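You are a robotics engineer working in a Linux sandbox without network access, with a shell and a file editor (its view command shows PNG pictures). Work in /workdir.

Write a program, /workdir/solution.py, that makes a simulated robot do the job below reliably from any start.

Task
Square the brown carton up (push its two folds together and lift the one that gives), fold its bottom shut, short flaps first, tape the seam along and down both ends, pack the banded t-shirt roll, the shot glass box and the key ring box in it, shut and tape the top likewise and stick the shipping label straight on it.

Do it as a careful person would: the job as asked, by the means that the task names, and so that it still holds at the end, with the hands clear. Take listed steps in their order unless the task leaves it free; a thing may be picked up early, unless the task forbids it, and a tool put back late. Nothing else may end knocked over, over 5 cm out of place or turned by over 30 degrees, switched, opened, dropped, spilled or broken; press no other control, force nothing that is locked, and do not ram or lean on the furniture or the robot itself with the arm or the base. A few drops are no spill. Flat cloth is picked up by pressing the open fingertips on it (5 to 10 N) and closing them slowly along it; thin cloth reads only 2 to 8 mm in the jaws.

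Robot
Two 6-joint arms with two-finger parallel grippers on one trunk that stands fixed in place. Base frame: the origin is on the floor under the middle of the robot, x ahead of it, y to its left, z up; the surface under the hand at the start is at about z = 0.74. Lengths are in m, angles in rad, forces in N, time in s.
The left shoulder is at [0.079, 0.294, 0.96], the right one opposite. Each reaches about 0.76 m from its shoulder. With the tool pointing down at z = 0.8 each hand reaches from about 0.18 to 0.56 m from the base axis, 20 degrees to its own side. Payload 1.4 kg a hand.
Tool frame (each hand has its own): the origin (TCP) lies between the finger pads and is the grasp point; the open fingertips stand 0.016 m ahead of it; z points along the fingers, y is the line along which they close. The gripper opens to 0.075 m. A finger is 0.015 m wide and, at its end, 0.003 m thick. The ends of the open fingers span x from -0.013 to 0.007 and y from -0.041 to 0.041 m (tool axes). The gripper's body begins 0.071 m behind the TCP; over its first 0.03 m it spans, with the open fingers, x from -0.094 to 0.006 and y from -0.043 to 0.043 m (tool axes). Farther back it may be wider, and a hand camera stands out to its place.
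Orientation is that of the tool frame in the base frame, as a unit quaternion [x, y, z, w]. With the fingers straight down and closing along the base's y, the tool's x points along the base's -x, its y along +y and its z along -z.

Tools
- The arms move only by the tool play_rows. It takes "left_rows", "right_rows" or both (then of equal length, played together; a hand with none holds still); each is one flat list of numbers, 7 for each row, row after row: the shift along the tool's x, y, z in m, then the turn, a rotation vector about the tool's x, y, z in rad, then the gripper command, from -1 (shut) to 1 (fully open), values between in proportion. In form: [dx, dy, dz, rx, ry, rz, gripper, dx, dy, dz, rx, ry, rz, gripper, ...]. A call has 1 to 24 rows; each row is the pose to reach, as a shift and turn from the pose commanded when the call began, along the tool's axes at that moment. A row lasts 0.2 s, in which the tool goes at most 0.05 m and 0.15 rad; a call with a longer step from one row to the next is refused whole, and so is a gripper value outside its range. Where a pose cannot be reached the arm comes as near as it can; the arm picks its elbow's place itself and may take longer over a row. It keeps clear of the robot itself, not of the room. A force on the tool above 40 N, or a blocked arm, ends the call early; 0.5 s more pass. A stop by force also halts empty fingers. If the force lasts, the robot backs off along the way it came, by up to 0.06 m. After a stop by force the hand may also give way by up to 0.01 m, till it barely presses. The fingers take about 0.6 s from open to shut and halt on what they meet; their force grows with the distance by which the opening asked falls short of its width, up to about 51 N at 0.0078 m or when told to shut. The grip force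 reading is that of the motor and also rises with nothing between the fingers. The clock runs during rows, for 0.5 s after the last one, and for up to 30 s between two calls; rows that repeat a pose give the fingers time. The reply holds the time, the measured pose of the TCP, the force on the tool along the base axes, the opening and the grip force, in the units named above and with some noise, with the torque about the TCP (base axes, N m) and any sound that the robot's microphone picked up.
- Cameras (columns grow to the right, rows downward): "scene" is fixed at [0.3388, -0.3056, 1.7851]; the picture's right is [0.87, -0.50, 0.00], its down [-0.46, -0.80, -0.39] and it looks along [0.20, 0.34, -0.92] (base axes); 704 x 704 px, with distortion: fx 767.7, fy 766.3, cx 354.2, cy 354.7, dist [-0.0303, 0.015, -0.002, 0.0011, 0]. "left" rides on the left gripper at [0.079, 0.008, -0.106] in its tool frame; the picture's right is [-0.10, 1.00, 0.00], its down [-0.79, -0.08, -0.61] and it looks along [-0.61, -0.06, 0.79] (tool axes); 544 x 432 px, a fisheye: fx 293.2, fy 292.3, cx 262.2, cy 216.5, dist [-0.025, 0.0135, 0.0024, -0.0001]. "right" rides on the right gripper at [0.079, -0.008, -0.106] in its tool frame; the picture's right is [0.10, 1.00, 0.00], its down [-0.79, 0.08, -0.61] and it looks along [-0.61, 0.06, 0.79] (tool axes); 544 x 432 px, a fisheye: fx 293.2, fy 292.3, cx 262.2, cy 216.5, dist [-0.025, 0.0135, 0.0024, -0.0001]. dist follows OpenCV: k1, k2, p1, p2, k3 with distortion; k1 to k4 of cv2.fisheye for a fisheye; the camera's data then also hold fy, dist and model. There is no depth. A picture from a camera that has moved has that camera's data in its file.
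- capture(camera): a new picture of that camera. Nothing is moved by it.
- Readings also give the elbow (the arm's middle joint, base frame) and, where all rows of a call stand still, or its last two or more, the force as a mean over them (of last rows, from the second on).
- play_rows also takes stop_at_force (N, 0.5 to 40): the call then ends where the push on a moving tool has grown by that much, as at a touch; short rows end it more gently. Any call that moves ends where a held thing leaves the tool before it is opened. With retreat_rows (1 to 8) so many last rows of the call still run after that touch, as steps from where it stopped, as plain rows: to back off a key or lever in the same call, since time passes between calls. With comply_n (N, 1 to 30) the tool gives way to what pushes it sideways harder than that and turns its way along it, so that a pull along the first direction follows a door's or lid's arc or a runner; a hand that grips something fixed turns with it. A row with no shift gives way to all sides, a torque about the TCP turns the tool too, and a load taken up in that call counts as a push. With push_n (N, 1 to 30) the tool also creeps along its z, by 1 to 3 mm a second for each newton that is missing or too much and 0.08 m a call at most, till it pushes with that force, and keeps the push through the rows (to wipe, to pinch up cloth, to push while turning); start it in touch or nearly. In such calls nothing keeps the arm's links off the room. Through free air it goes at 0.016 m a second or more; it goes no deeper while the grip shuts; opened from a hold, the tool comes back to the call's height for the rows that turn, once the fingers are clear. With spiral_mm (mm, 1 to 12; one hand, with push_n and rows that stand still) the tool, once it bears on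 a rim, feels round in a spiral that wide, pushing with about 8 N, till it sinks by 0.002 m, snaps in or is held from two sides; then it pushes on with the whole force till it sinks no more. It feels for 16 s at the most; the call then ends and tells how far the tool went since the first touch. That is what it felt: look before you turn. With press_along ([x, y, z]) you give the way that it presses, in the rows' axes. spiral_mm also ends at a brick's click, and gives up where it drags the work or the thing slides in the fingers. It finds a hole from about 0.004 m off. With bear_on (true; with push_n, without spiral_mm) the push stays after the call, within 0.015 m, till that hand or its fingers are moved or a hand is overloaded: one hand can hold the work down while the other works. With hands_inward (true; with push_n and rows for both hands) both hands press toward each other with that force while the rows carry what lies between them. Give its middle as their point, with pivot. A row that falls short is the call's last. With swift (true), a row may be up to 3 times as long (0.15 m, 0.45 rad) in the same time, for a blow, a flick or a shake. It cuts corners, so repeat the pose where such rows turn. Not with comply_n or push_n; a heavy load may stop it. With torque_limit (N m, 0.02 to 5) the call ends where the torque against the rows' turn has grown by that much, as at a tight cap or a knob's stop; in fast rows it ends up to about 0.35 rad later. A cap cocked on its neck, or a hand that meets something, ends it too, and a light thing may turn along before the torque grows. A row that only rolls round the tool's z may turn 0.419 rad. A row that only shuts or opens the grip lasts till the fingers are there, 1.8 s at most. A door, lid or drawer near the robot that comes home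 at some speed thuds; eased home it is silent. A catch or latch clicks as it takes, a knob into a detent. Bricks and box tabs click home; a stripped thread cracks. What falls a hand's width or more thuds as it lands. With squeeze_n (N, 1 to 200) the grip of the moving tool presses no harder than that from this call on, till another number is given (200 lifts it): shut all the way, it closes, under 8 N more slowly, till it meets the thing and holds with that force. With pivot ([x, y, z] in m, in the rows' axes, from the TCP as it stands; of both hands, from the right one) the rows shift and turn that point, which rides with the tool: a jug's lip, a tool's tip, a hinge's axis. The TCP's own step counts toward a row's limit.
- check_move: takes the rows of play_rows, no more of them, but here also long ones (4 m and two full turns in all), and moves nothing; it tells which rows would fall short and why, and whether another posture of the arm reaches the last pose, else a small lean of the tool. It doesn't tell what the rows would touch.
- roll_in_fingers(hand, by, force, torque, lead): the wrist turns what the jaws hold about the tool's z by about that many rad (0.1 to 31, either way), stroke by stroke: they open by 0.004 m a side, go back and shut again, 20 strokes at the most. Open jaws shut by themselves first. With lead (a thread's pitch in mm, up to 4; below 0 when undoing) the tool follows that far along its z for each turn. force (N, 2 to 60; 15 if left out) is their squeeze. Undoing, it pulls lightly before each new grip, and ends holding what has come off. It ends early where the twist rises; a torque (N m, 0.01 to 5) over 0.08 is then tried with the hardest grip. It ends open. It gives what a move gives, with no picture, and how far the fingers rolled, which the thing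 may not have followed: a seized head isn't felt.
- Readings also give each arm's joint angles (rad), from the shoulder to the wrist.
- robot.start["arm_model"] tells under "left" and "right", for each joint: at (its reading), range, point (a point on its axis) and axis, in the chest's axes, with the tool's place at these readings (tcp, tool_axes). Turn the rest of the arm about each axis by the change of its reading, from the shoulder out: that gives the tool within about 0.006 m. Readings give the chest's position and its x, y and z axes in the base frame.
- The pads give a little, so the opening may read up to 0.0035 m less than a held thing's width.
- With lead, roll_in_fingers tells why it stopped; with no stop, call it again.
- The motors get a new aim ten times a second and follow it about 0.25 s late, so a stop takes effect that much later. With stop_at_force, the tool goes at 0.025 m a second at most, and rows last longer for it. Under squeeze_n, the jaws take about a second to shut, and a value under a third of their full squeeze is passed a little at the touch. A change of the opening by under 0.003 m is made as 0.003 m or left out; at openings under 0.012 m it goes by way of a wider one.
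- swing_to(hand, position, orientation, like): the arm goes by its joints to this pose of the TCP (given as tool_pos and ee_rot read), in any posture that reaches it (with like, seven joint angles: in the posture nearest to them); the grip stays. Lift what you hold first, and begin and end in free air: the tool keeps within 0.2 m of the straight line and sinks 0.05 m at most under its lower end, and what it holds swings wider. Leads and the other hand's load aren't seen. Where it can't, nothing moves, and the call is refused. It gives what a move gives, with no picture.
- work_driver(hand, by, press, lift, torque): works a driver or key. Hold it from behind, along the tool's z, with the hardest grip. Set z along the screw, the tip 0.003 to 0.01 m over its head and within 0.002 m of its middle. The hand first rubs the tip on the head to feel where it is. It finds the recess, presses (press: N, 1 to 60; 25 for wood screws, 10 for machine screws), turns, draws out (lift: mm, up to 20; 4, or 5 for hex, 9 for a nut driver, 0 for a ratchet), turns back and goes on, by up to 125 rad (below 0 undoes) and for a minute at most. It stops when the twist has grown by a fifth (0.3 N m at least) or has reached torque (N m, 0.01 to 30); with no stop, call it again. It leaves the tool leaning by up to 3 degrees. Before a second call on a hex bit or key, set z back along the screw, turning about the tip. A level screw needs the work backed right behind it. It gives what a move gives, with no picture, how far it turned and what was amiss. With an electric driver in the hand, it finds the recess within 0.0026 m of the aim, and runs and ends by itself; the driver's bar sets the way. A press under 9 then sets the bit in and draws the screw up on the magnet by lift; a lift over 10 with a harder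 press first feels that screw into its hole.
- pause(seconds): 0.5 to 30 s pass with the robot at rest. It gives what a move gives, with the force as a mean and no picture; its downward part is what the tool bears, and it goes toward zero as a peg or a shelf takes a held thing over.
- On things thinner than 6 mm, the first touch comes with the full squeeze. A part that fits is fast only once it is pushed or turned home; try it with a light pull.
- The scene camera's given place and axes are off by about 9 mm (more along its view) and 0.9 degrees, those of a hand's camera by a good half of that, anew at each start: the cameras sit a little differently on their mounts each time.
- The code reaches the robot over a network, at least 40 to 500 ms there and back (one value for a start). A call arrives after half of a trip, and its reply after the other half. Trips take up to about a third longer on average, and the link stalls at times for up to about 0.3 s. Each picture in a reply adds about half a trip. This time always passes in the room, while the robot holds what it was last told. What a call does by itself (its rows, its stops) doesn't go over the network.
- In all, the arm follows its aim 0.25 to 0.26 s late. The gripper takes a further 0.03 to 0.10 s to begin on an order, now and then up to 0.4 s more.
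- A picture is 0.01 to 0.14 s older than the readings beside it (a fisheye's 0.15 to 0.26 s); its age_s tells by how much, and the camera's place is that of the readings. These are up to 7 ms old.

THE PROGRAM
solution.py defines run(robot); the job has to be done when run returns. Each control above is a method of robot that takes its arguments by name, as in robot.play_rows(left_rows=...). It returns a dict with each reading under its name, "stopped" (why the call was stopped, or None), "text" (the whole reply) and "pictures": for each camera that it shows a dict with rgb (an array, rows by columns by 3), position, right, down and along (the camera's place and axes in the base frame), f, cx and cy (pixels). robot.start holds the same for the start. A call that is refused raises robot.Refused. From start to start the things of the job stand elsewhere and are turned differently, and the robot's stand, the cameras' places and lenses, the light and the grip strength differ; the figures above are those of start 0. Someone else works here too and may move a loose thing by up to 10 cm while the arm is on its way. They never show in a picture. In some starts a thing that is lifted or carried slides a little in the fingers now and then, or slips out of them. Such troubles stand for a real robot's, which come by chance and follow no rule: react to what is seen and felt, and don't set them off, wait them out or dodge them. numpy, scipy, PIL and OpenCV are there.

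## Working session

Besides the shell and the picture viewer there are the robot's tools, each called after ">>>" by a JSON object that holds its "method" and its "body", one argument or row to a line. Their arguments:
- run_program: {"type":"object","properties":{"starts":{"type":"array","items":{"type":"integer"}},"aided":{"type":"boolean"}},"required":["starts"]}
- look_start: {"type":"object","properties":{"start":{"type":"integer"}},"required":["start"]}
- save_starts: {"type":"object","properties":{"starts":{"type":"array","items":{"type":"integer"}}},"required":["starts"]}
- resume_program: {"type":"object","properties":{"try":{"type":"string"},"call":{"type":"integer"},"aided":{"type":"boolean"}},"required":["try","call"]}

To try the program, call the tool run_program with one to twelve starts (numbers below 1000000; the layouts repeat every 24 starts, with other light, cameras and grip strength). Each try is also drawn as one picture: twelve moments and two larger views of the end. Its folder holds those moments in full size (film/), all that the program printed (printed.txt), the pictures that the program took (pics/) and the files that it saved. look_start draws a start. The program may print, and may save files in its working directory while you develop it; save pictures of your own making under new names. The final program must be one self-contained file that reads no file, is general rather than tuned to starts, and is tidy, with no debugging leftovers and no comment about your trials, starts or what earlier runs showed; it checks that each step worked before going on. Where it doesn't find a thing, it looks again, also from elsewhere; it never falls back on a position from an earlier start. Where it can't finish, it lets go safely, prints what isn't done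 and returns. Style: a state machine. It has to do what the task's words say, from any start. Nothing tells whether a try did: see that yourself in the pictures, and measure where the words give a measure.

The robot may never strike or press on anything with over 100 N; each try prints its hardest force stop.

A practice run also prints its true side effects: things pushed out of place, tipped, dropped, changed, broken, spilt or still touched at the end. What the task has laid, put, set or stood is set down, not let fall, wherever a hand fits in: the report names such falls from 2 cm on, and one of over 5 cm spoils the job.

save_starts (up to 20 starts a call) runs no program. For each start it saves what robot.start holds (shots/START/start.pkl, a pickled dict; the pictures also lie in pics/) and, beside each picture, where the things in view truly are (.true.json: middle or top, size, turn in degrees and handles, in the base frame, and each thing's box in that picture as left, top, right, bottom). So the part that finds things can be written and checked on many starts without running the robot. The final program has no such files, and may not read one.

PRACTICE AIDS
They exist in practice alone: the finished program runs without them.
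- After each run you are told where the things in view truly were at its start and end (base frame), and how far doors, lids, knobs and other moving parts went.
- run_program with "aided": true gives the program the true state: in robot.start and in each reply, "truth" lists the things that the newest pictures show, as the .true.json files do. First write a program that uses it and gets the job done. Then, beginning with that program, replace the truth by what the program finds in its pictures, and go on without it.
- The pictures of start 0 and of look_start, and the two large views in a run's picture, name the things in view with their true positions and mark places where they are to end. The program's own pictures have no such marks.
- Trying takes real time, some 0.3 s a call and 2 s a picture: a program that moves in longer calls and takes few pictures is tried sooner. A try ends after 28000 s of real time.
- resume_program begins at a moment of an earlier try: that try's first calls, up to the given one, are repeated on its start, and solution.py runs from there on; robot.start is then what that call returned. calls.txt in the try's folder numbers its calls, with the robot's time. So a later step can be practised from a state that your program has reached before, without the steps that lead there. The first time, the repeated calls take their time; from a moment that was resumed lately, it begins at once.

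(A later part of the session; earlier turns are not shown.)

```bash
cd /workdir; cat src/5_eyes.py src/4_camera.py; cat dev/harness.py; cat dev/build
```

```text
# ------------------------------------------------------------------------------------------------------------ seeing

def polish(score, start, steps, halvings=4):
    """Climbs from a start to the nearest peak of a score that takes many rows of parameters at once."""
    best, steps = np.array(start, float), np.array(steps, float)
    stencil = grid(*[(0, -1, 1)] * len(best))
    for _ in range(60):
        tries = best + stencil * steps
        scores = score(tries)
        k = int(np.argmax(scores))
        best = tries[k]
        if k == 0:
            steps, halvings = steps / 2, halvings - 1
            if halvings < 0:
                break
    return best, float(scores[k])


def placed(points, spots):
    """Points of a thing's own frame for each row (x, y, yaw) of spots."""
    x, y, yaw = (spots[:, i, None] for i in range(3))
    a, b, z = points.T
    return np.stack([x + a * cos(yaw) - b * sin(yaw), y + a * sin(yaw) + b * cos(yaw), z + 0 * x], -1)


class Look:
    """How a thing looks from above: points of its top, in its own frame but at their true heights, and their tones.
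    Points that stand for the table around it also have the direction that leads away from it."""

    def __init__(self, points, colours, cell=0.004, outward=None):
        self.points, self.tones, self.cell, self.outward = points, colours, cell, outward

    @classmethod
    def painted(cls, spacing, *patches):
        """Patches painted one over the other, each (colour, height, x0, x1, y0, y1) or (colour, height, x, y, radius),
        in mm. A colour of None leaves the patch out, and TABLE_GREY stands for the table."""
        ticks = np.arange(-260 + spacing / 2, 260, spacing)
        points = grid(ticks, ticks, [0])
        colours, (x, y, _) = np.zeros((len(points), 4)), points.T
        for colour, height, *shape in patches:
            if len(shape) == 3:
                inside = np.hypot(x - shape[0], y - shape[1]) <= shape[2]
            else:
                inside = (shape[0] <= x) & (x <= shape[1]) & (shape[2] <= y) & (y <= shape[3])
            colours[inside], points[inside, 2] = (*colour, 1) if colour else 0, height
        used = colours[:, 3] > 0
        soft = cv2.GaussianBlur(colours.reshape(len(ticks), -1, 4), (0, 0), 1.1 / spacing).reshape(-1, 4)[used]
        points, on_thing = points[used] / 1000, (colours[used, :3] != TABLE_GREY).any(1)
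        flat = points * [1, 1, 0]
        outward = flat - flat[on_thing][KDTree(flat[on_thing]).query(flat)[1]]
        return cls(points + TABLE * UP, tones(soft[:, :3] / soft[:, 3:]), max(0.004, 0.002 * spacing),
                   outward / (np.linalg.norm(outward, axis=1, keepdims=True) + 1e-9))

    def likeness(self, view, points, shown=slice(None)):
        """How well the picture matches at each set of places for the points: 1 if fully, 0 if not at all."""
        seen, wanted = view.sample(view.tones, points[..., shown, :]), self.tones[shown]
        seen, wanted = seen - seen.mean(-2, keepdims=True), wanted - wanted.mean(0)
        return 2 * (seen * wanted).sum((-1, -2)) / ((seen ** 2).sum((-1, -2)) + (wanted ** 2).sum())

    def candidates(self, view, low, high, count=5):
        """The spots between two corners where the thing is most likely to lie."""
        n = int(np.linalg.norm(self.points[:, :2], axis=1).max() / self.cell) + 1
        xs, ys = (np.arange(a - n * self.cell, b + n * self.cell, self.cell / 2) for a, b in zip(low, high))
        plan = view.sample(view.tones, grid(xs, ys, [np.median(self.points[:, 2])])).reshape(len(xs), len(ys), 3)
        plan = cv2.resize(plan, None, fx=0.5, fy=0.5, interpolation=cv2.INTER_AREA)
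        yaws, scores = np.arange(0, 360, 10), []
        for yaw in yaws:
            cells = tuple(np.round(placed(self.points, np.array([[0, 0, yaw]]))[0, :, :2] / self.cell).astype(int).T + n)
            mask, pattern = np.zeros((2 * n + 1,) * 2, np.float32), np.zeros((2 * n + 1,) * 2 + (3,), np.float32)
            np.add.at(mask, cells, 1 / len(self.points))
            np.add.at(pattern, cells, (self.tones - self.tones.mean(0)) / len(self.points))
            means = [cv2.matchTemplate(image, mask, cv2.TM_CCORR) for image in (*cv2.split(plan), (plan ** 2).sum(-1))]
            spread = means[3] - sum(mean ** 2 for mean in means[:3])
            scores.append(2 * cv2.matchTemplate(plan, pattern, cv2.TM_CCORR) / (spread + self.tones.var(0).sum()))
        scores, spots = np.array(scores), []
        for _ in range(count):
            k, i, j = np.unravel_index(np.argmax(scores), scores.shape)
            spots.append((low[0] + i * self.cell, low[1] + j * self.cell, yaws[k]))
            scores[np.abs(wrapped(yaws - yaws[k])) < 60, max(i - 5, 0):i + 6, max(j - 5, 0):j + 6] = -1
        return np.array(spots)

    def fit(self, view, spot, least_shown=0.88, core=0.075):
        """The spot (x, y, yaw) nearby that matches best, and its likeness, if enough of the thing's core is in sight."""
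        ray = rot(UP, -spot[2]) @ (view.eye - [*spot[:2], TABLE])
        past_sides = np.abs(self.outward @ ray / ray[2]) * (self.points[:, 2] - TABLE)
        points, radii = self.points + self.outward * past_sides[:, None], np.linalg.norm(self.points[:, :2], axis=1)
        shown = view.shows(placed(points, np.array([spot]))[0])
        if min(shown[radii < core].mean(), shown.mean() + 0.3) < least_shown:
            return None, -1.0
        steps = self.cell * np.array([1, 1, np.degrees(1 / radii.mean())])
        return polish(lambda spots: self.likeness(view, placed(points, spots), shown), spot, steps, 5)

    def find(self, view, low=(0.18, -0.55), high=(0.78, 0.62)):
        return max((self.fit(view, spot) for spot in self.candidates(view, low, high)), key=lambda match: match[1])


TABLE_GREY, WHITE, DARK, RED, AMBER, BROWN = (140, 140, 140), (190, 190, 190), (42, 43, 47), (160, 52, 48), (150, 95, 42), (150, 116, 80)
BLUES = (125, 160, 175), (85, 132, 162), (62, 98, 145), (50, 62, 108)
LOOKS = {
    "t-shirt roll": Look.painted(2.5, (TABLE_GREY, 20, -88, 88, -39, 39), (None, 0, -81, 81, -32, 32), (DARK, 36, -73, 73, -22, 22),
                         ((190, 150, 105), 38, -25, 25, -22, 22), ((215, 210, 210), 40, -16, 16, -11, 11), ((220, 125, 70), 40, 0, 0, 9)),
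    "shot glass box": Look.painted(1.5, (WHITE, 45, -43, 43, -21, 21), ((125, 125, 128), 45, 11, 36, 1, 9), ((120, 120, 123), 45, 8, 40, -9, -2),
                           *[(blue, 45, x, 10.4 - 7.2 * k + 1.7 * cos(24 * (x + 30 + 2.4 * k)), 2) for x in range(-35, -1) for k, blue in enumerate(BLUES)]),
    "key ring box": Look.painted(1.5, ((200, 165, 190), 26, -44, 44, -24, 24), ((195, 90, 145), 26, -17, 0, 16), ((205, 175, 75), 26, -17, 0, 6),
                         ((135, 112, 132), 26, 15, 38, 1, 11), ((135, 112, 132), 26, 13, 40, -11, -1)),
    GUN: Look.painted(3, (TABLE_GREY, 25, -75, 55, -33, 33), (None, 0, -68, 60, -22, 22), (RED, 44, -58, 58, -10, 10), (AMBER, 53, 127, 27, 52),
              (RED, 55, 127, 27, 37), (DARK, 56, 234, -33, 10)),
    LABEL: Look.painted(2, (DARK, 75, -30, 80, -56, 56), (WHITE, 75, -57, 57, -38, 38), ((115, 115, 115), 75, -45, -21, -26, 26),
                ((155, 155, 155), 75, 10, 50, -15, 33))}
LIKE_ENOUGH = {"shot glass box": 0.68, GUN: 0.8}
FLAT_LOOK = Look.painted(4, (TABLE_GREY, 5, -205, 205, -147, 147), (BROWN, 8, -182, 182, -125, 125), ((70, 55, 40), 10, 28, 32, -122, -52),
                 ((70, 55, 40), 10, 28, 32, 52, 122))


PRINT_LOOK = Look.painted(1.5, (WHITE, 0, -38, 36, -34, 34), ((115, 115, 115), 0, -38, -21, -26, 26),
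                          *[((140, 140, 140), 0, x - 1.6, x + 1.6, low, 31) for x, low in ((-6, -30), (3, -32), (14, -10), (21, -30), (28, -6))])


def find_thing(view, name, was=None):
    """The pose of a loose thing, within a hand's length of where it was if that is given."""
    spot, likeness = LOOKS[name].find(view, *([] if was is None else [was[:2, 3] - 0.15, was[:2, 3] + 0.15]))
    return level(spot[0], spot[1], HEIGHTS.get(name, TABLE), spot[2]) if likeness > LIKE_ENOUGH.get(name, 0.74) else None


def still_there(view, name, place):
    """Whether the part of a thing that is in sight shows at the given place."""
    spot, likeness = LOOKS[name].fit(view, (*place[:2, 3], yaw_of(place)), 0.4)
    return likeness > 0.62 and near(level(spot[0], spot[1], place[2, 3], spot[2]), place, 0.008, 6)


def find_flat(view):
    """The flat carton. Only its slots tell one fold from the other, so both ways round are tried on the same part of the picture."""
    spot, likeness = FLAT_LOOK.find(view, (0.25, -0.2), (0.68, 0.3))
    if likeness > 0.5:
        spot, likeness = max((FLAT_LOOK.fit(view, spot + [0, 0, turn], 0.85, 0.3) for turn in (0, 180)), key=lambda match: match[1])
    return lying(*spot, FLAT_SHEAR) if likeness > 0.5 else None


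def label_error(view, frame):
    """How the label's print is shifted and turned from a frame in its plane."""
    frame = frame @ pose(-TABLE * UP)
    shown = ~view.outside(apply(frame, PRINT_LOOK.points))

    def likeness(spots):
        return PRINT_LOOK.likeness(view, apply(frame, placed(PRINT_LOOK.points, spots)), shown)

    if shown.mean() < 0.8:
        return None
    spots = grid(np.arange(-0.018, 0.019, 0.002), np.arange(-0.02, 0.021, 0.008), range(-20, 21, 4))
    spot, score = polish(likeness, spots[np.argmax(likeness(spots))], (0.001, 0.002, 1))
    note("label print", 1000 * spot[:2], spot[2], score)
    return level(*spot[:2], 0, spot[2]) if score > 0.4 and np.abs(spot[:2]).max() < 0.024 else None


def gun_grip(view, tool):
    """The grip on the gun, which may have slid and turned between the pads, from the amber roll under the hand's camera."""
    gun, ring = tool @ inv(TAPE_GRIP), np.array([heading(a) for a in range(0, 360, 6)])

    def slip(x, y, turn):
        return pose(TAPE_GRIP[:3, 3] + [x, y, 0], rot(Y, turn)) @ pose(-TAPE_GRIP[:3, 3])

    def contrast(slips, width):
        circles = ROLL_TOP + ring[:, None] * np.array([[0.0535 - width], [0.0535 + width]])
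        points = np.array([apply(gun @ slip(*numbers), circles) for numbers in slips])
        step, shown = np.diff(view.sample(view.tones, points), axis=-2)[..., 0, :], ~view.outside(points, 12).any(-1)
        return (np.clip(np.abs(step[..., 0]) - step[..., 2], -0.3, 0.6) * shown).sum(-1) / (shown.sum(-1) + 3)

    slips = grid(np.linspace(-0.018, 0.018, 13), (-0.002, 0.001), range(-15, 16, 3))
    best = slips[np.argmax(contrast(slips, 0.002))]
    for width in (0.001, 0.0005, 0.00025):
        best = polish(lambda tries: contrast(tries, width), best, (width, width, 1000 * width), 3)[0]
    if contrast([best], 0.001)[0] < 0.36:
        raise Trouble("the tape gun does not sit in the hand as it should")
    return inv(slip(*best)) @ TAPE_GRIP


def clutter_map(views, boxes):
    """For each cell of the table, the distance to the nearest cell that no view shows bare or under one of the boxes."""
    cells = grid(*[corner + MAP_CELL * np.arange(n) for corner, n in zip(MAP_CORNER, MAP_SHAPE)], [TABLE])
    bare, known = np.zeros(len(cells), bool), np.zeros(len(cells), bool)
    for view in views:
        light = cv2.GaussianBlur(np.log(view.rgb.astype(np.float32).mean(-1) + 8), (0, 0), 1.0)
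        slope = np.hypot(cv2.Sobel(light, -1, 1, 0), cv2.Sobel(light, -1, 0, 1)) / 8
        shown, brightness = view.shows(cells), view.sample(light, cells)
        smooth = shown & (view.sample(cv2.dilate(slope, np.ones((3, 3))), cells) < 0.09)
        bare |= smooth & (brightness > np.percentile(brightness[smooth], 70) - 0.85)
        known |= np.any([view.behind(cells, shape, 0.014) for shape in boxes], 0) & ~view.outside(cells)
    free = (bare | known | (cells[:, 0] < TABLE_EDGE + 0.02)).reshape(MAP_SHAPE).astype(np.uint8)
    _, islands, sizes, _ = cv2.connectedComponentsWithStats(1 - free)
    free[sizes[islands, cv2.CC_STAT_AREA] < 12] = 1
    return cv2.distanceTransform(free, cv2.DIST_L2, 5) * MAP_CELL


# ----------------------------------------------------------------------------------------------------------- cameras

def tones(rgb):
    """Lightness, redness and yellowness, on scales on which the light's strength and colour only add a constant."""
    mix = np.array([[1 / 3, 1 / 3, 1 / 3], [2, -2, 0], [1, 1, -2]], np.float32)
    return np.log(np.asarray(rgb, np.float32) + 10) @ mix.T


class View:
    """A picture with its camera's lens, its pose as given and as corrected, and the balls (centres, radii) in its way."""

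    def __init__(self, picture, blockers=None):
        self.rgb = np.ascontiguousarray(picture["rgb"]).astype(np.uint8)
        U, _, Vt = np.linalg.svd(np.column_stack([picture["right"], picture["down"], picture["along"]]).astype(float))
        self.given = self.pose = pose(picture["position"], U @ Vt)
        self.focal = np.array([picture["f"], picture.get("fy", picture["f"])], float)
        self.centre = np.array([picture["cx"], picture["cy"]], float)
        self.lens = np.array([*picture.get("dist", []), 0, 0, 0, 0, 0], float)[:5]
        self.fisheye = picture.get("model") == "fisheye"
        self.blockers = blockers
        self.tones = cv2.GaussianBlur(tones(self.rgb), (0, 0), 1.0 if self.fisheye else 0.7)
        self.brown = self.tones @ np.float32([0, 0.5, 1])

    @property
    def eye(self):
        return self.pose[:3, 3]

    def project(self, points):
        p, k = (np.asarray(points, float) - self.eye) @ self.pose[:3, :3], self.lens
        if self.fisheye:
            r = np.maximum(np.hypot(p[..., 0], p[..., 1]), 1e-9)
            angle = np.minimum(np.arctan2(r, p[..., 2]), 1.6)
            a2 = angle * angle
            bent = p[..., :2] * (angle * (1 + a2 * (k[0] + a2 * (k[1] + a2 * (k[2] + a2 * k[3])))) / r)[..., None]
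        else:
            x, y = (np.clip(p[..., i] / np.maximum(p[..., 2], 1e-3), -1.5, 1.5) for i in (0, 1))
            r2 = x * x + y * y
            radial = 1 + r2 * (k[0] + r2 * (k[1] + r2 * k[4]))
            bent = np.stack([x * radial + 2 * k[2] * x * y + k[3] * (r2 + 2 * x * x),
                             y * radial + k[2] * (r2 + 2 * y * y) + 2 * k[3] * x * y], -1)
        return bent * self.focal + self.centre

    def sample(self, image, points):
        """The values of a picture-sized image where the points show."""
        pixels = self.project(points).astype(np.float32)
        flat = np.resize(pixels.reshape(-1, 2), (-(-pixels.size // 2048), 1024, 2))
        values = cv2.remap(image, flat, None, cv2.INTER_LINEAR, borderMode=cv2.BORDER_REPLICATE)
        return values.reshape(-1, *image.shape[2:])[:pixels.size // 2].reshape(pixels.shape[:-1] + image.shape[2:])

    def outside(self, points, border=3):
        pixels = self.project(points)
        return ((pixels < border) | (pixels > np.array(self.rgb.shape[1::-1]) - 1 - border)).any(-1)

    def hidden(self, points, balls):
        """Which points lie behind one of the balls."""
        rays = np.asarray(points) - self.eye
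        lengths = np.linalg.norm(rays, axis=-1, keepdims=True)
        centres = balls[0] - self.eye
        along = np.clip(rays @ centres.T / lengths, 0, lengths)
        return ((centres ** 2).sum(-1) - 2 * along * (rays @ centres.T) / lengths + along ** 2 < balls[1] ** 2).any(-1)

    def shows(self, points):
        return ~self.outside(points) & ~self.hidden(points, self.blockers)

    def behind(self, points, shape, margin=0.0):
        """Which points lie in or behind a box."""
        T, half = shape
        start = apply(inv(T), self.eye)
        step = apply(inv(T), points) - start + 1e-12
        a, b = (-half - margin - start) / step, (half + margin - start) / step
        enter, leave = np.minimum(a, b).max(-1), np.maximum(a, b).min(-1)
        return (enter < leave) & (enter < 1) & (leave > 0)




# =============================== DEV HARNESS ===============================
import json, time, pickle, base64, os, sys, traceback
np.set_printoptions(precision=3, suppress=True, linewidth=220)
RESUME, DRY, STOP_AT, USE_TRUTH, CHECKS = None, False, None, set(), True
_log = None
def note(*a):
    global _log
    if DRY: return print("   ", *a)
    _log = _log or open("log.txt", "a")
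    print(*[round(x, 4) if isinstance(x, float) else x for x in a], file=_log, flush=True)
class Counted:
    def __init__(self, robot, n=0):
        self._r = robot; self.n = n; self.start = robot.start; self.Refused = robot.Refused; self.truth = {}; self.truth_list = []
    def __getattr__(self, k):
        f = getattr(self._r, k)
        def call(**kw):
            self.n += 1
            out = f(**kw)
            if k == "capture":
                self.truth_list = out.get("truth") or []
                self.truth = {t["name"].replace("brown carton ", ""): t for t in self.truth_list}
            elif not DRY:
                for l in out["text"].split("\n"):
                    if l and not l.startswith(("time", "left_", "right_", "chest", "left joints", "right joints", "stops so far")): note("   >> #%d" % self.n, l[:130])
                with open("moves.txt", "a") as m:
                    for h in ("left", "right"):
                        if h + "_rows" in kw:
                            A = getattr(JOB, h); T = A.true_pose(pose(out[h + "_tool_pos"], Rotation.from_quat(out[h + "_ee_rot"]).as_matrix()))
                            print("#%d" % self.n, JOB.state, where().split(":")[0], h[0], len(kw[h + "_rows"]) // 7, "at", (1000 * T[:3, 3]).round().astype(int), "F", np.round(out[h + "_force"]).astype(int), "q", np.round(out[h + "_joint angles"], 2), "gap", out[h + "_finger_gap"], *strain(A, kw[h + "_rows"], out, T), file=m)
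            return out
        return call
def strain(A, rows, out, T):
    sent = A.sent @ pose(rows[-7:-4], Rotation.from_rotvec(rows[-4:-1]).as_matrix())
    e = 1000 * (Links(A.side).solve(sent)[0] - np.array(out[A.name + "_joint angles"])[[0, 1, 3, 4, 5, 6]]); d = 1000 * apart(sent, T)[0]
    return ("STRAIN", e.round().astype(int), round(d)) if np.abs(e).max() > 70 or d > 40 else ()
TRUE_NAME = {"t-shirt roll": "banded t-shirt roll", "shot glass box": "shot glass box", "key ring box": "key ring box", GUN: "red tape gun", LABEL: "shipping label"}
WALLS = ("left", "back", "right", "front")
def true_carton(T, guess=None):
    w = [T[n]["now"] for n in ("left wall", "right wall") if n in T] + [180 - T[n]["now"] for n in ("back wall",) if n in T]
    if not w and guess is None: return None
    def fit(shear):
        c = Carton(np.eye(4), shear); a, b = [], []
        for k, n in enumerate(WALLS):
            p = c.hinge(k)[:3, 3]
            for name, q, key in ((n + " top flap", p, "pivot"), (n + " bottom flap", p * [1, 1, -1], "pivot"), ("brown carton" if k == 3 else n + " wall", p * [1, 1, 0], "centre")):
                if name in T: a.append(q); b.append(T[name][key])
        a, b = np.array(a), np.array(b)
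        if len(a) < 3 or np.linalg.svd(a - a.mean(0))[1][1] < 0.02: return None
        R = Rotation.align_vectors(b - b.mean(0), a - a.mean(0))[0].as_matrix()
        return pose(b.mean(0) - R @ a.mean(0), R)
    if not w and not guess.standing: return None
    shear = w[0] - 90 if w else 0.0
    K = fit(shear)
    if K is None: return None
    c = Carton(K, shear, *[tuple(T.get("%s %s flap" % (n, e), {}).get("now", np.nan) for n in WALLS) for e in ("top", "bottom")])
    if guess is None: return c.reversed()
    half = lambda c: Carton(c.frame @ pose(axes=rot(UP, 180)), c.shear, c.flaps[2:] + c.flaps[:2], c.under[2:] + c.under[:2])
    c = min((c, half(c), c.reversed(), half(c.reversed())), key=lambda c: apart(c.frame, guess.frame)[1])
    fill = lambda a, b: tuple(float(y if np.isnan(x) else x) for x, y in zip(a, b))
    return replace(c, flaps=fill(c.flaps, guess.flaps), under=fill(c.under, guess.under))
def tidy_carton(c):
    if c is None: return None
    F = c.frame
    if c.standing: return c.at(level(*F[:3, 3], yaw_of(F)))
    return lying(*F[:2, 3], yaw_of(F), c.shear)
def true_thing(T, name, was=None):
    t = T.get(TRUE_NAME[name])
    if t is None: return None
    if name == GUN: return level(*t["handles"][0][:2], GUN_HEIGHT, t["yaw"])
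    if name == LABEL: return level(*t["centre"][:2], LABEL_HEIGHT, t["yaw"] + 90)
    yaw = t["yaw"] if was is None else yaw_of(was) + wrapped(t["yaw"] - yaw_of(was), 180)
    return level(*t["centre"][:2], TABLE, yaw)
def true_gun(T, nominal):
    t = T.get("red tape gun")
    if not t: return None
    h, c = np.array(t["handles"][0]), np.array(t["centre"])
    R = Rotation.align_vectors([unit(c - h)], [unit(nominal[:3, :3] @ [0.0935, 0.0175, 0])])[0].as_matrix()
    return pose(h, R @ nominal[:3, :3])
def show_carton(c):
    return "None" if c is None else "c %s yaw %.1f up %.2f shear %.0f flaps %s" % (c.frame[:3, 3], yaw_of(c.frame), c.frame[2, 2], c.shear, np.round(c.flaps))
def show_pose(T): return "None" if T is None else "%s yaw %.1f" % (T[:3, 3], yaw_of(T))
def versus(a, b):
    if isinstance(a, Carton): return "%s shear %.0f flaps %s" % (versus(a.frame, b.frame), a.shear - b.shear, np.round(np.subtract(a.flaps, b.flaps)))
    return "%s %.1f" % ((1000 * (a - b)[:3, 3]).round(1), wrapped(yaw_of(a) - yaw_of(b), 180))
def plain(x): return ("carton", x.frame, x.shear, x.flaps, x.under) if isinstance(x, Carton) else x
def record(kind, view, *args):
    if DRY: return
    with open("views.pkl", "ab") as f:
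        pickle.dump(dict(kind=kind, n=view.n, camera=view.name, state=JOB.state, done=JOB.steps_done, truth=view.truth_list, blockers=view.blockers,
                         correction=inv(view.given) @ view.pose, args=[plain(a) for a in args], at={a.name: a.at for a in JOB.arms}, read={a.name: a.read for a in JOB.arms},
                         opening={a.name: a.opening for a in JOB.arms}, held={a.name: a.held and tuple(a.held) for a in JOB.arms}, places=JOB.places, carton=plain(JOB.carton)), f)
def _tag(view, name):
    r = JOB.rig.robot; view.truth, view.truth_list, view.n, view.name = r.truth, r.truth_list, r.n, name
    record("view", view); return view
_scene, _wrist = Eyes.scene, Eyes.hand
Eyes.scene = lambda self: _tag(_scene(self), "scene")
Eyes.hand = lambda self, arm: _tag(_wrist(self, arm), arm.name)
_still = still_there
def still_there(view, name, place):
    record("still_there", view, name, place)
    spot, likeness = LOOKS[name].fit(view, (*place[:2, 3], yaw_of(place)), 0.4)
    note("  #%d %s still_there" % (view.n, view.name), name, round(likeness, 2), None if spot is None else ((spot - [*place[:2, 3], yaw_of(place)]) * [1000, 1000, 1]).round(1))
    return DRY or _still(view, name, place)
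_real = {n: globals().get(n) for n in ("find_flat", "find_carton", "find_held_shut", "find_thing", "gun_grip", "label_error")}
def _both(key, name, view, args, true, show):
    record(name, view, *args)
    found, t0 = None, time.process_time()
    if _real[name] and key not in USE_TRUTH: found = _real[name](view, *args)
    head = ["  #%d %s %s" % (view.n, view.name, name), *[a for a in args if isinstance(a, str)]]
    if key in USE_TRUTH:
        if not DRY: note(*head, "true:", show(true))
        return true
    note(*head, show(found), *(["| off", versus(found, true)] if true is not None and found is not None and not DRY else []), "(%.1fs)" % (time.process_time() - t0))
    return found
def find_flat(view, *a): return _both("flat", "find_flat", view, a, tidy_carton(true_carton(view.truth)), show_carton)
def find_carton(view, guess, *a): return _both("carton", "find_carton", view, (guess, *a), tidy_carton(true_carton(view.truth, guess)), show_carton)
def find_held_shut(view, guess): return guess if DRY else _both("carton", "find_held_shut", view, (guess,), tidy_carton(true_carton(view.truth, guess)), show_carton)
def find_thing(view, name, was=None, *a): return _both("thing", "find_thing", view, (name, was, *a), true_thing(view.truth, name, was), show_pose)
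def gun_grip(view, tool):
    record("gun_grip", view, tool)
    g = TAPE_GRIP if DRY else _real["gun_grip"](view, tool)
    note("  #%d gun_grip: roller off" % view.n, (1000 * (apply(TAPE_GRIP @ inv(g), ROLLER) - ROLLER)).round(1))
    return g
def label_error(view, frame):
    record("label_error", view, frame)
    return (None if JOB.state == "label" else np.eye(4)) if DRY else _real["label_error"](view, frame)
_seam = seam_taped
def seam_taped(view, carton): return 1.0 if DRY else _seam(view, carton)
def check(tag, S=None):
    if DRY or not CHECKS: return
    view = JOB.eyes.scene(); record("check", view, tag, JOB.carton)
    T = view.truth
    if not T: return note("  check", tag, "#%d" % view.n)
    c = true_carton(T, JOB.carton); extra = ""
    if S is not None and c is not None and JOB.left.held:
        G = true_gun(T, JOB.left.at @ inv(JOB.left.held.grip))
        if G is not None: extra = "true roller %s" % np.round(1000 * apply(inv(raised(c.frame, HALF_HIGH)) @ G, ROLLER))
    note("  check", tag, "#%d" % view.n, show_carton(c), extra)
def where():
    f, out = sys._getframe(), []
    while f and f.f_code.co_name != JOB.state: out.append(f.f_code.co_name); f = f.f_back
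    return "%s:%s" % (f and f.f_lineno, "<".join(n for n in out[2:] if n not in ("go", "move", "play", "_play_dbg", "_ideal", "dry_check"))[-40:])
_play = Rig.play
def _play_dbg(self, paths, pushes=None, **o):
    for h, p in paths.items():
        r = h.reach(np.array(p))
        if r.min() < 0.02: note("!!REACH", JOB.state, where(), h.name, round(r.min(), 2), h.solve(p[int(np.argmin(r))])[0], p[int(np.argmin(r))][:3, 3])
    if DRY: dry_check(self, paths)
    return _play(self, paths, pushes, **o)
Rig.play = _play_dbg
class Stop(Exception): pass
def snapshot(job):
    d = {k: plain(v) for k, v in vars(job).items() if k not in ("rig", "eyes", "view", "setbacks", "arms", "left", "right")}
    d["clutter"] = job.clutter.astype(np.float16)
    arms = [dict({k: v for k, v in vars(a).items() if k not in ("rig", "other")}, load=tuple(a.load), held=a.held and tuple(a.held)) for a in job.arms]
    v = job.eyes.last
    cam = v and dict(position=v.given[:3, 3], right=v.given[:3, 0], down=v.given[:3, 1], along=v.given[:3, 2], f=v.focal[0], fy=v.focal[1], cx=v.centre[0], cy=v.centre[1], dist=list(v.lens), shape=v.rgb.shape)
    return dict(n=job.rig.robot.n, job=d, arms=arms, last={k: v for k, v in job.rig.last.items() if k not in ("pictures", "truth", "arm_model")}, cam=cam, numbers=job.eyes.calibration.numbers)
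def restore(job, d):
    for k, v in d["job"].items(): setattr(job, k, Carton(*v[1:]) if isinstance(v, tuple) and v and isinstance(v[0], str) and v[0] == "carton" else v)
    job.clutter = job.clutter.astype(float); job.rig.robot.n = d["n"]; job.eyes.calibration = Calibration(d["numbers"])
    for a, v in zip(job.arms, d["arms"]): vars(a).update(v, load=Load(*v["load"]), held=v["held"] and Held(*v["held"]))
    if d["cam"]: job.eyes.last = job.eyes.calibration.correct(View(dict(d["cam"], rgb=np.zeros(d["cam"]["shape"]))))
_step = Job.step
def _step_dbg(self):
    n = self.rig.robot.n
    if not DRY: pickle.dump(snapshot(self), open("ck_%04d_%s.pkl" % (n, self.state), "wb"))
    if STOP_AT and (self.state, self.steps_done) == STOP_AT or self.state == STOP_AT: raise Stop()
    note("== %s #%d t=%.0f" % (self.state, n, self.rig.last["time"]))
    try: _step(self)
    except Trouble as t:
        note("** TROUBLE", self.state, "#%d" % self.rig.robot.n, str(t)[:200], ["%s:%d" % (f.name, f.lineno) for f in traceback.extract_tb(sys.exc_info()[2])][2:5]); self.troubles = getattr(self, "troubles", 0) + 1
        if self.troubles > MAX_TROUBLES: check("trouble"); raise Stop()
        raise
Job.step = _step_dbg
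MAX_TROUBLES = 99
def run(robot):
    global JOB
    counted = Counted(robot)
    if RESUME:
        d = pickle.loads(base64.b64decode(RESUME)); counted.start = d["last"]
    JOB = Job(counted)
    if RESUME: restore(JOB, d)
    try: JOB.run()
    except Stop: pass
    except Exception: note(traceback.format_exc()); raise
    note("== END", JOB.state, "#%d t=%.0f" % (counted.n, JOB.rig.last["time"]))

def at_state(name):
    global restore
    r = restore
    def restore(job, d): r(job, d); job.state = name
#!/usr/bin/env python3
# build [run:call] [NAME=value ...]   -> dev solution.py
import sys,glob,base64,py_compile
s="".join(open(f).read() for f in sorted(glob.glob('/workdir/src/*.py')))+open('/workdir/dev/harness.py').read()
for a in sys.argv[1:]:
    if '=' in a: s+=a+"\n"
    elif a.endswith('.py'): s+=open(a).read()
    else:
        r,*st,n=a.split(':'); f=glob.glob('/workdir/runs/%03d_start%s/ck_%04d_*.pkl'%(int(r),st[0] if st else '*',int(n)))[0]
        s+='RESUME = %r\n'%base64.b64encode(open(f,'rb').read()).decode(); print('resume',f.split('/')[-2],'call',int(n),f.split('/')[-1])
open('/workdir/solution.py','w').write(s); py_compile.compile('/workdir/solution.py',doraise=True)
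```

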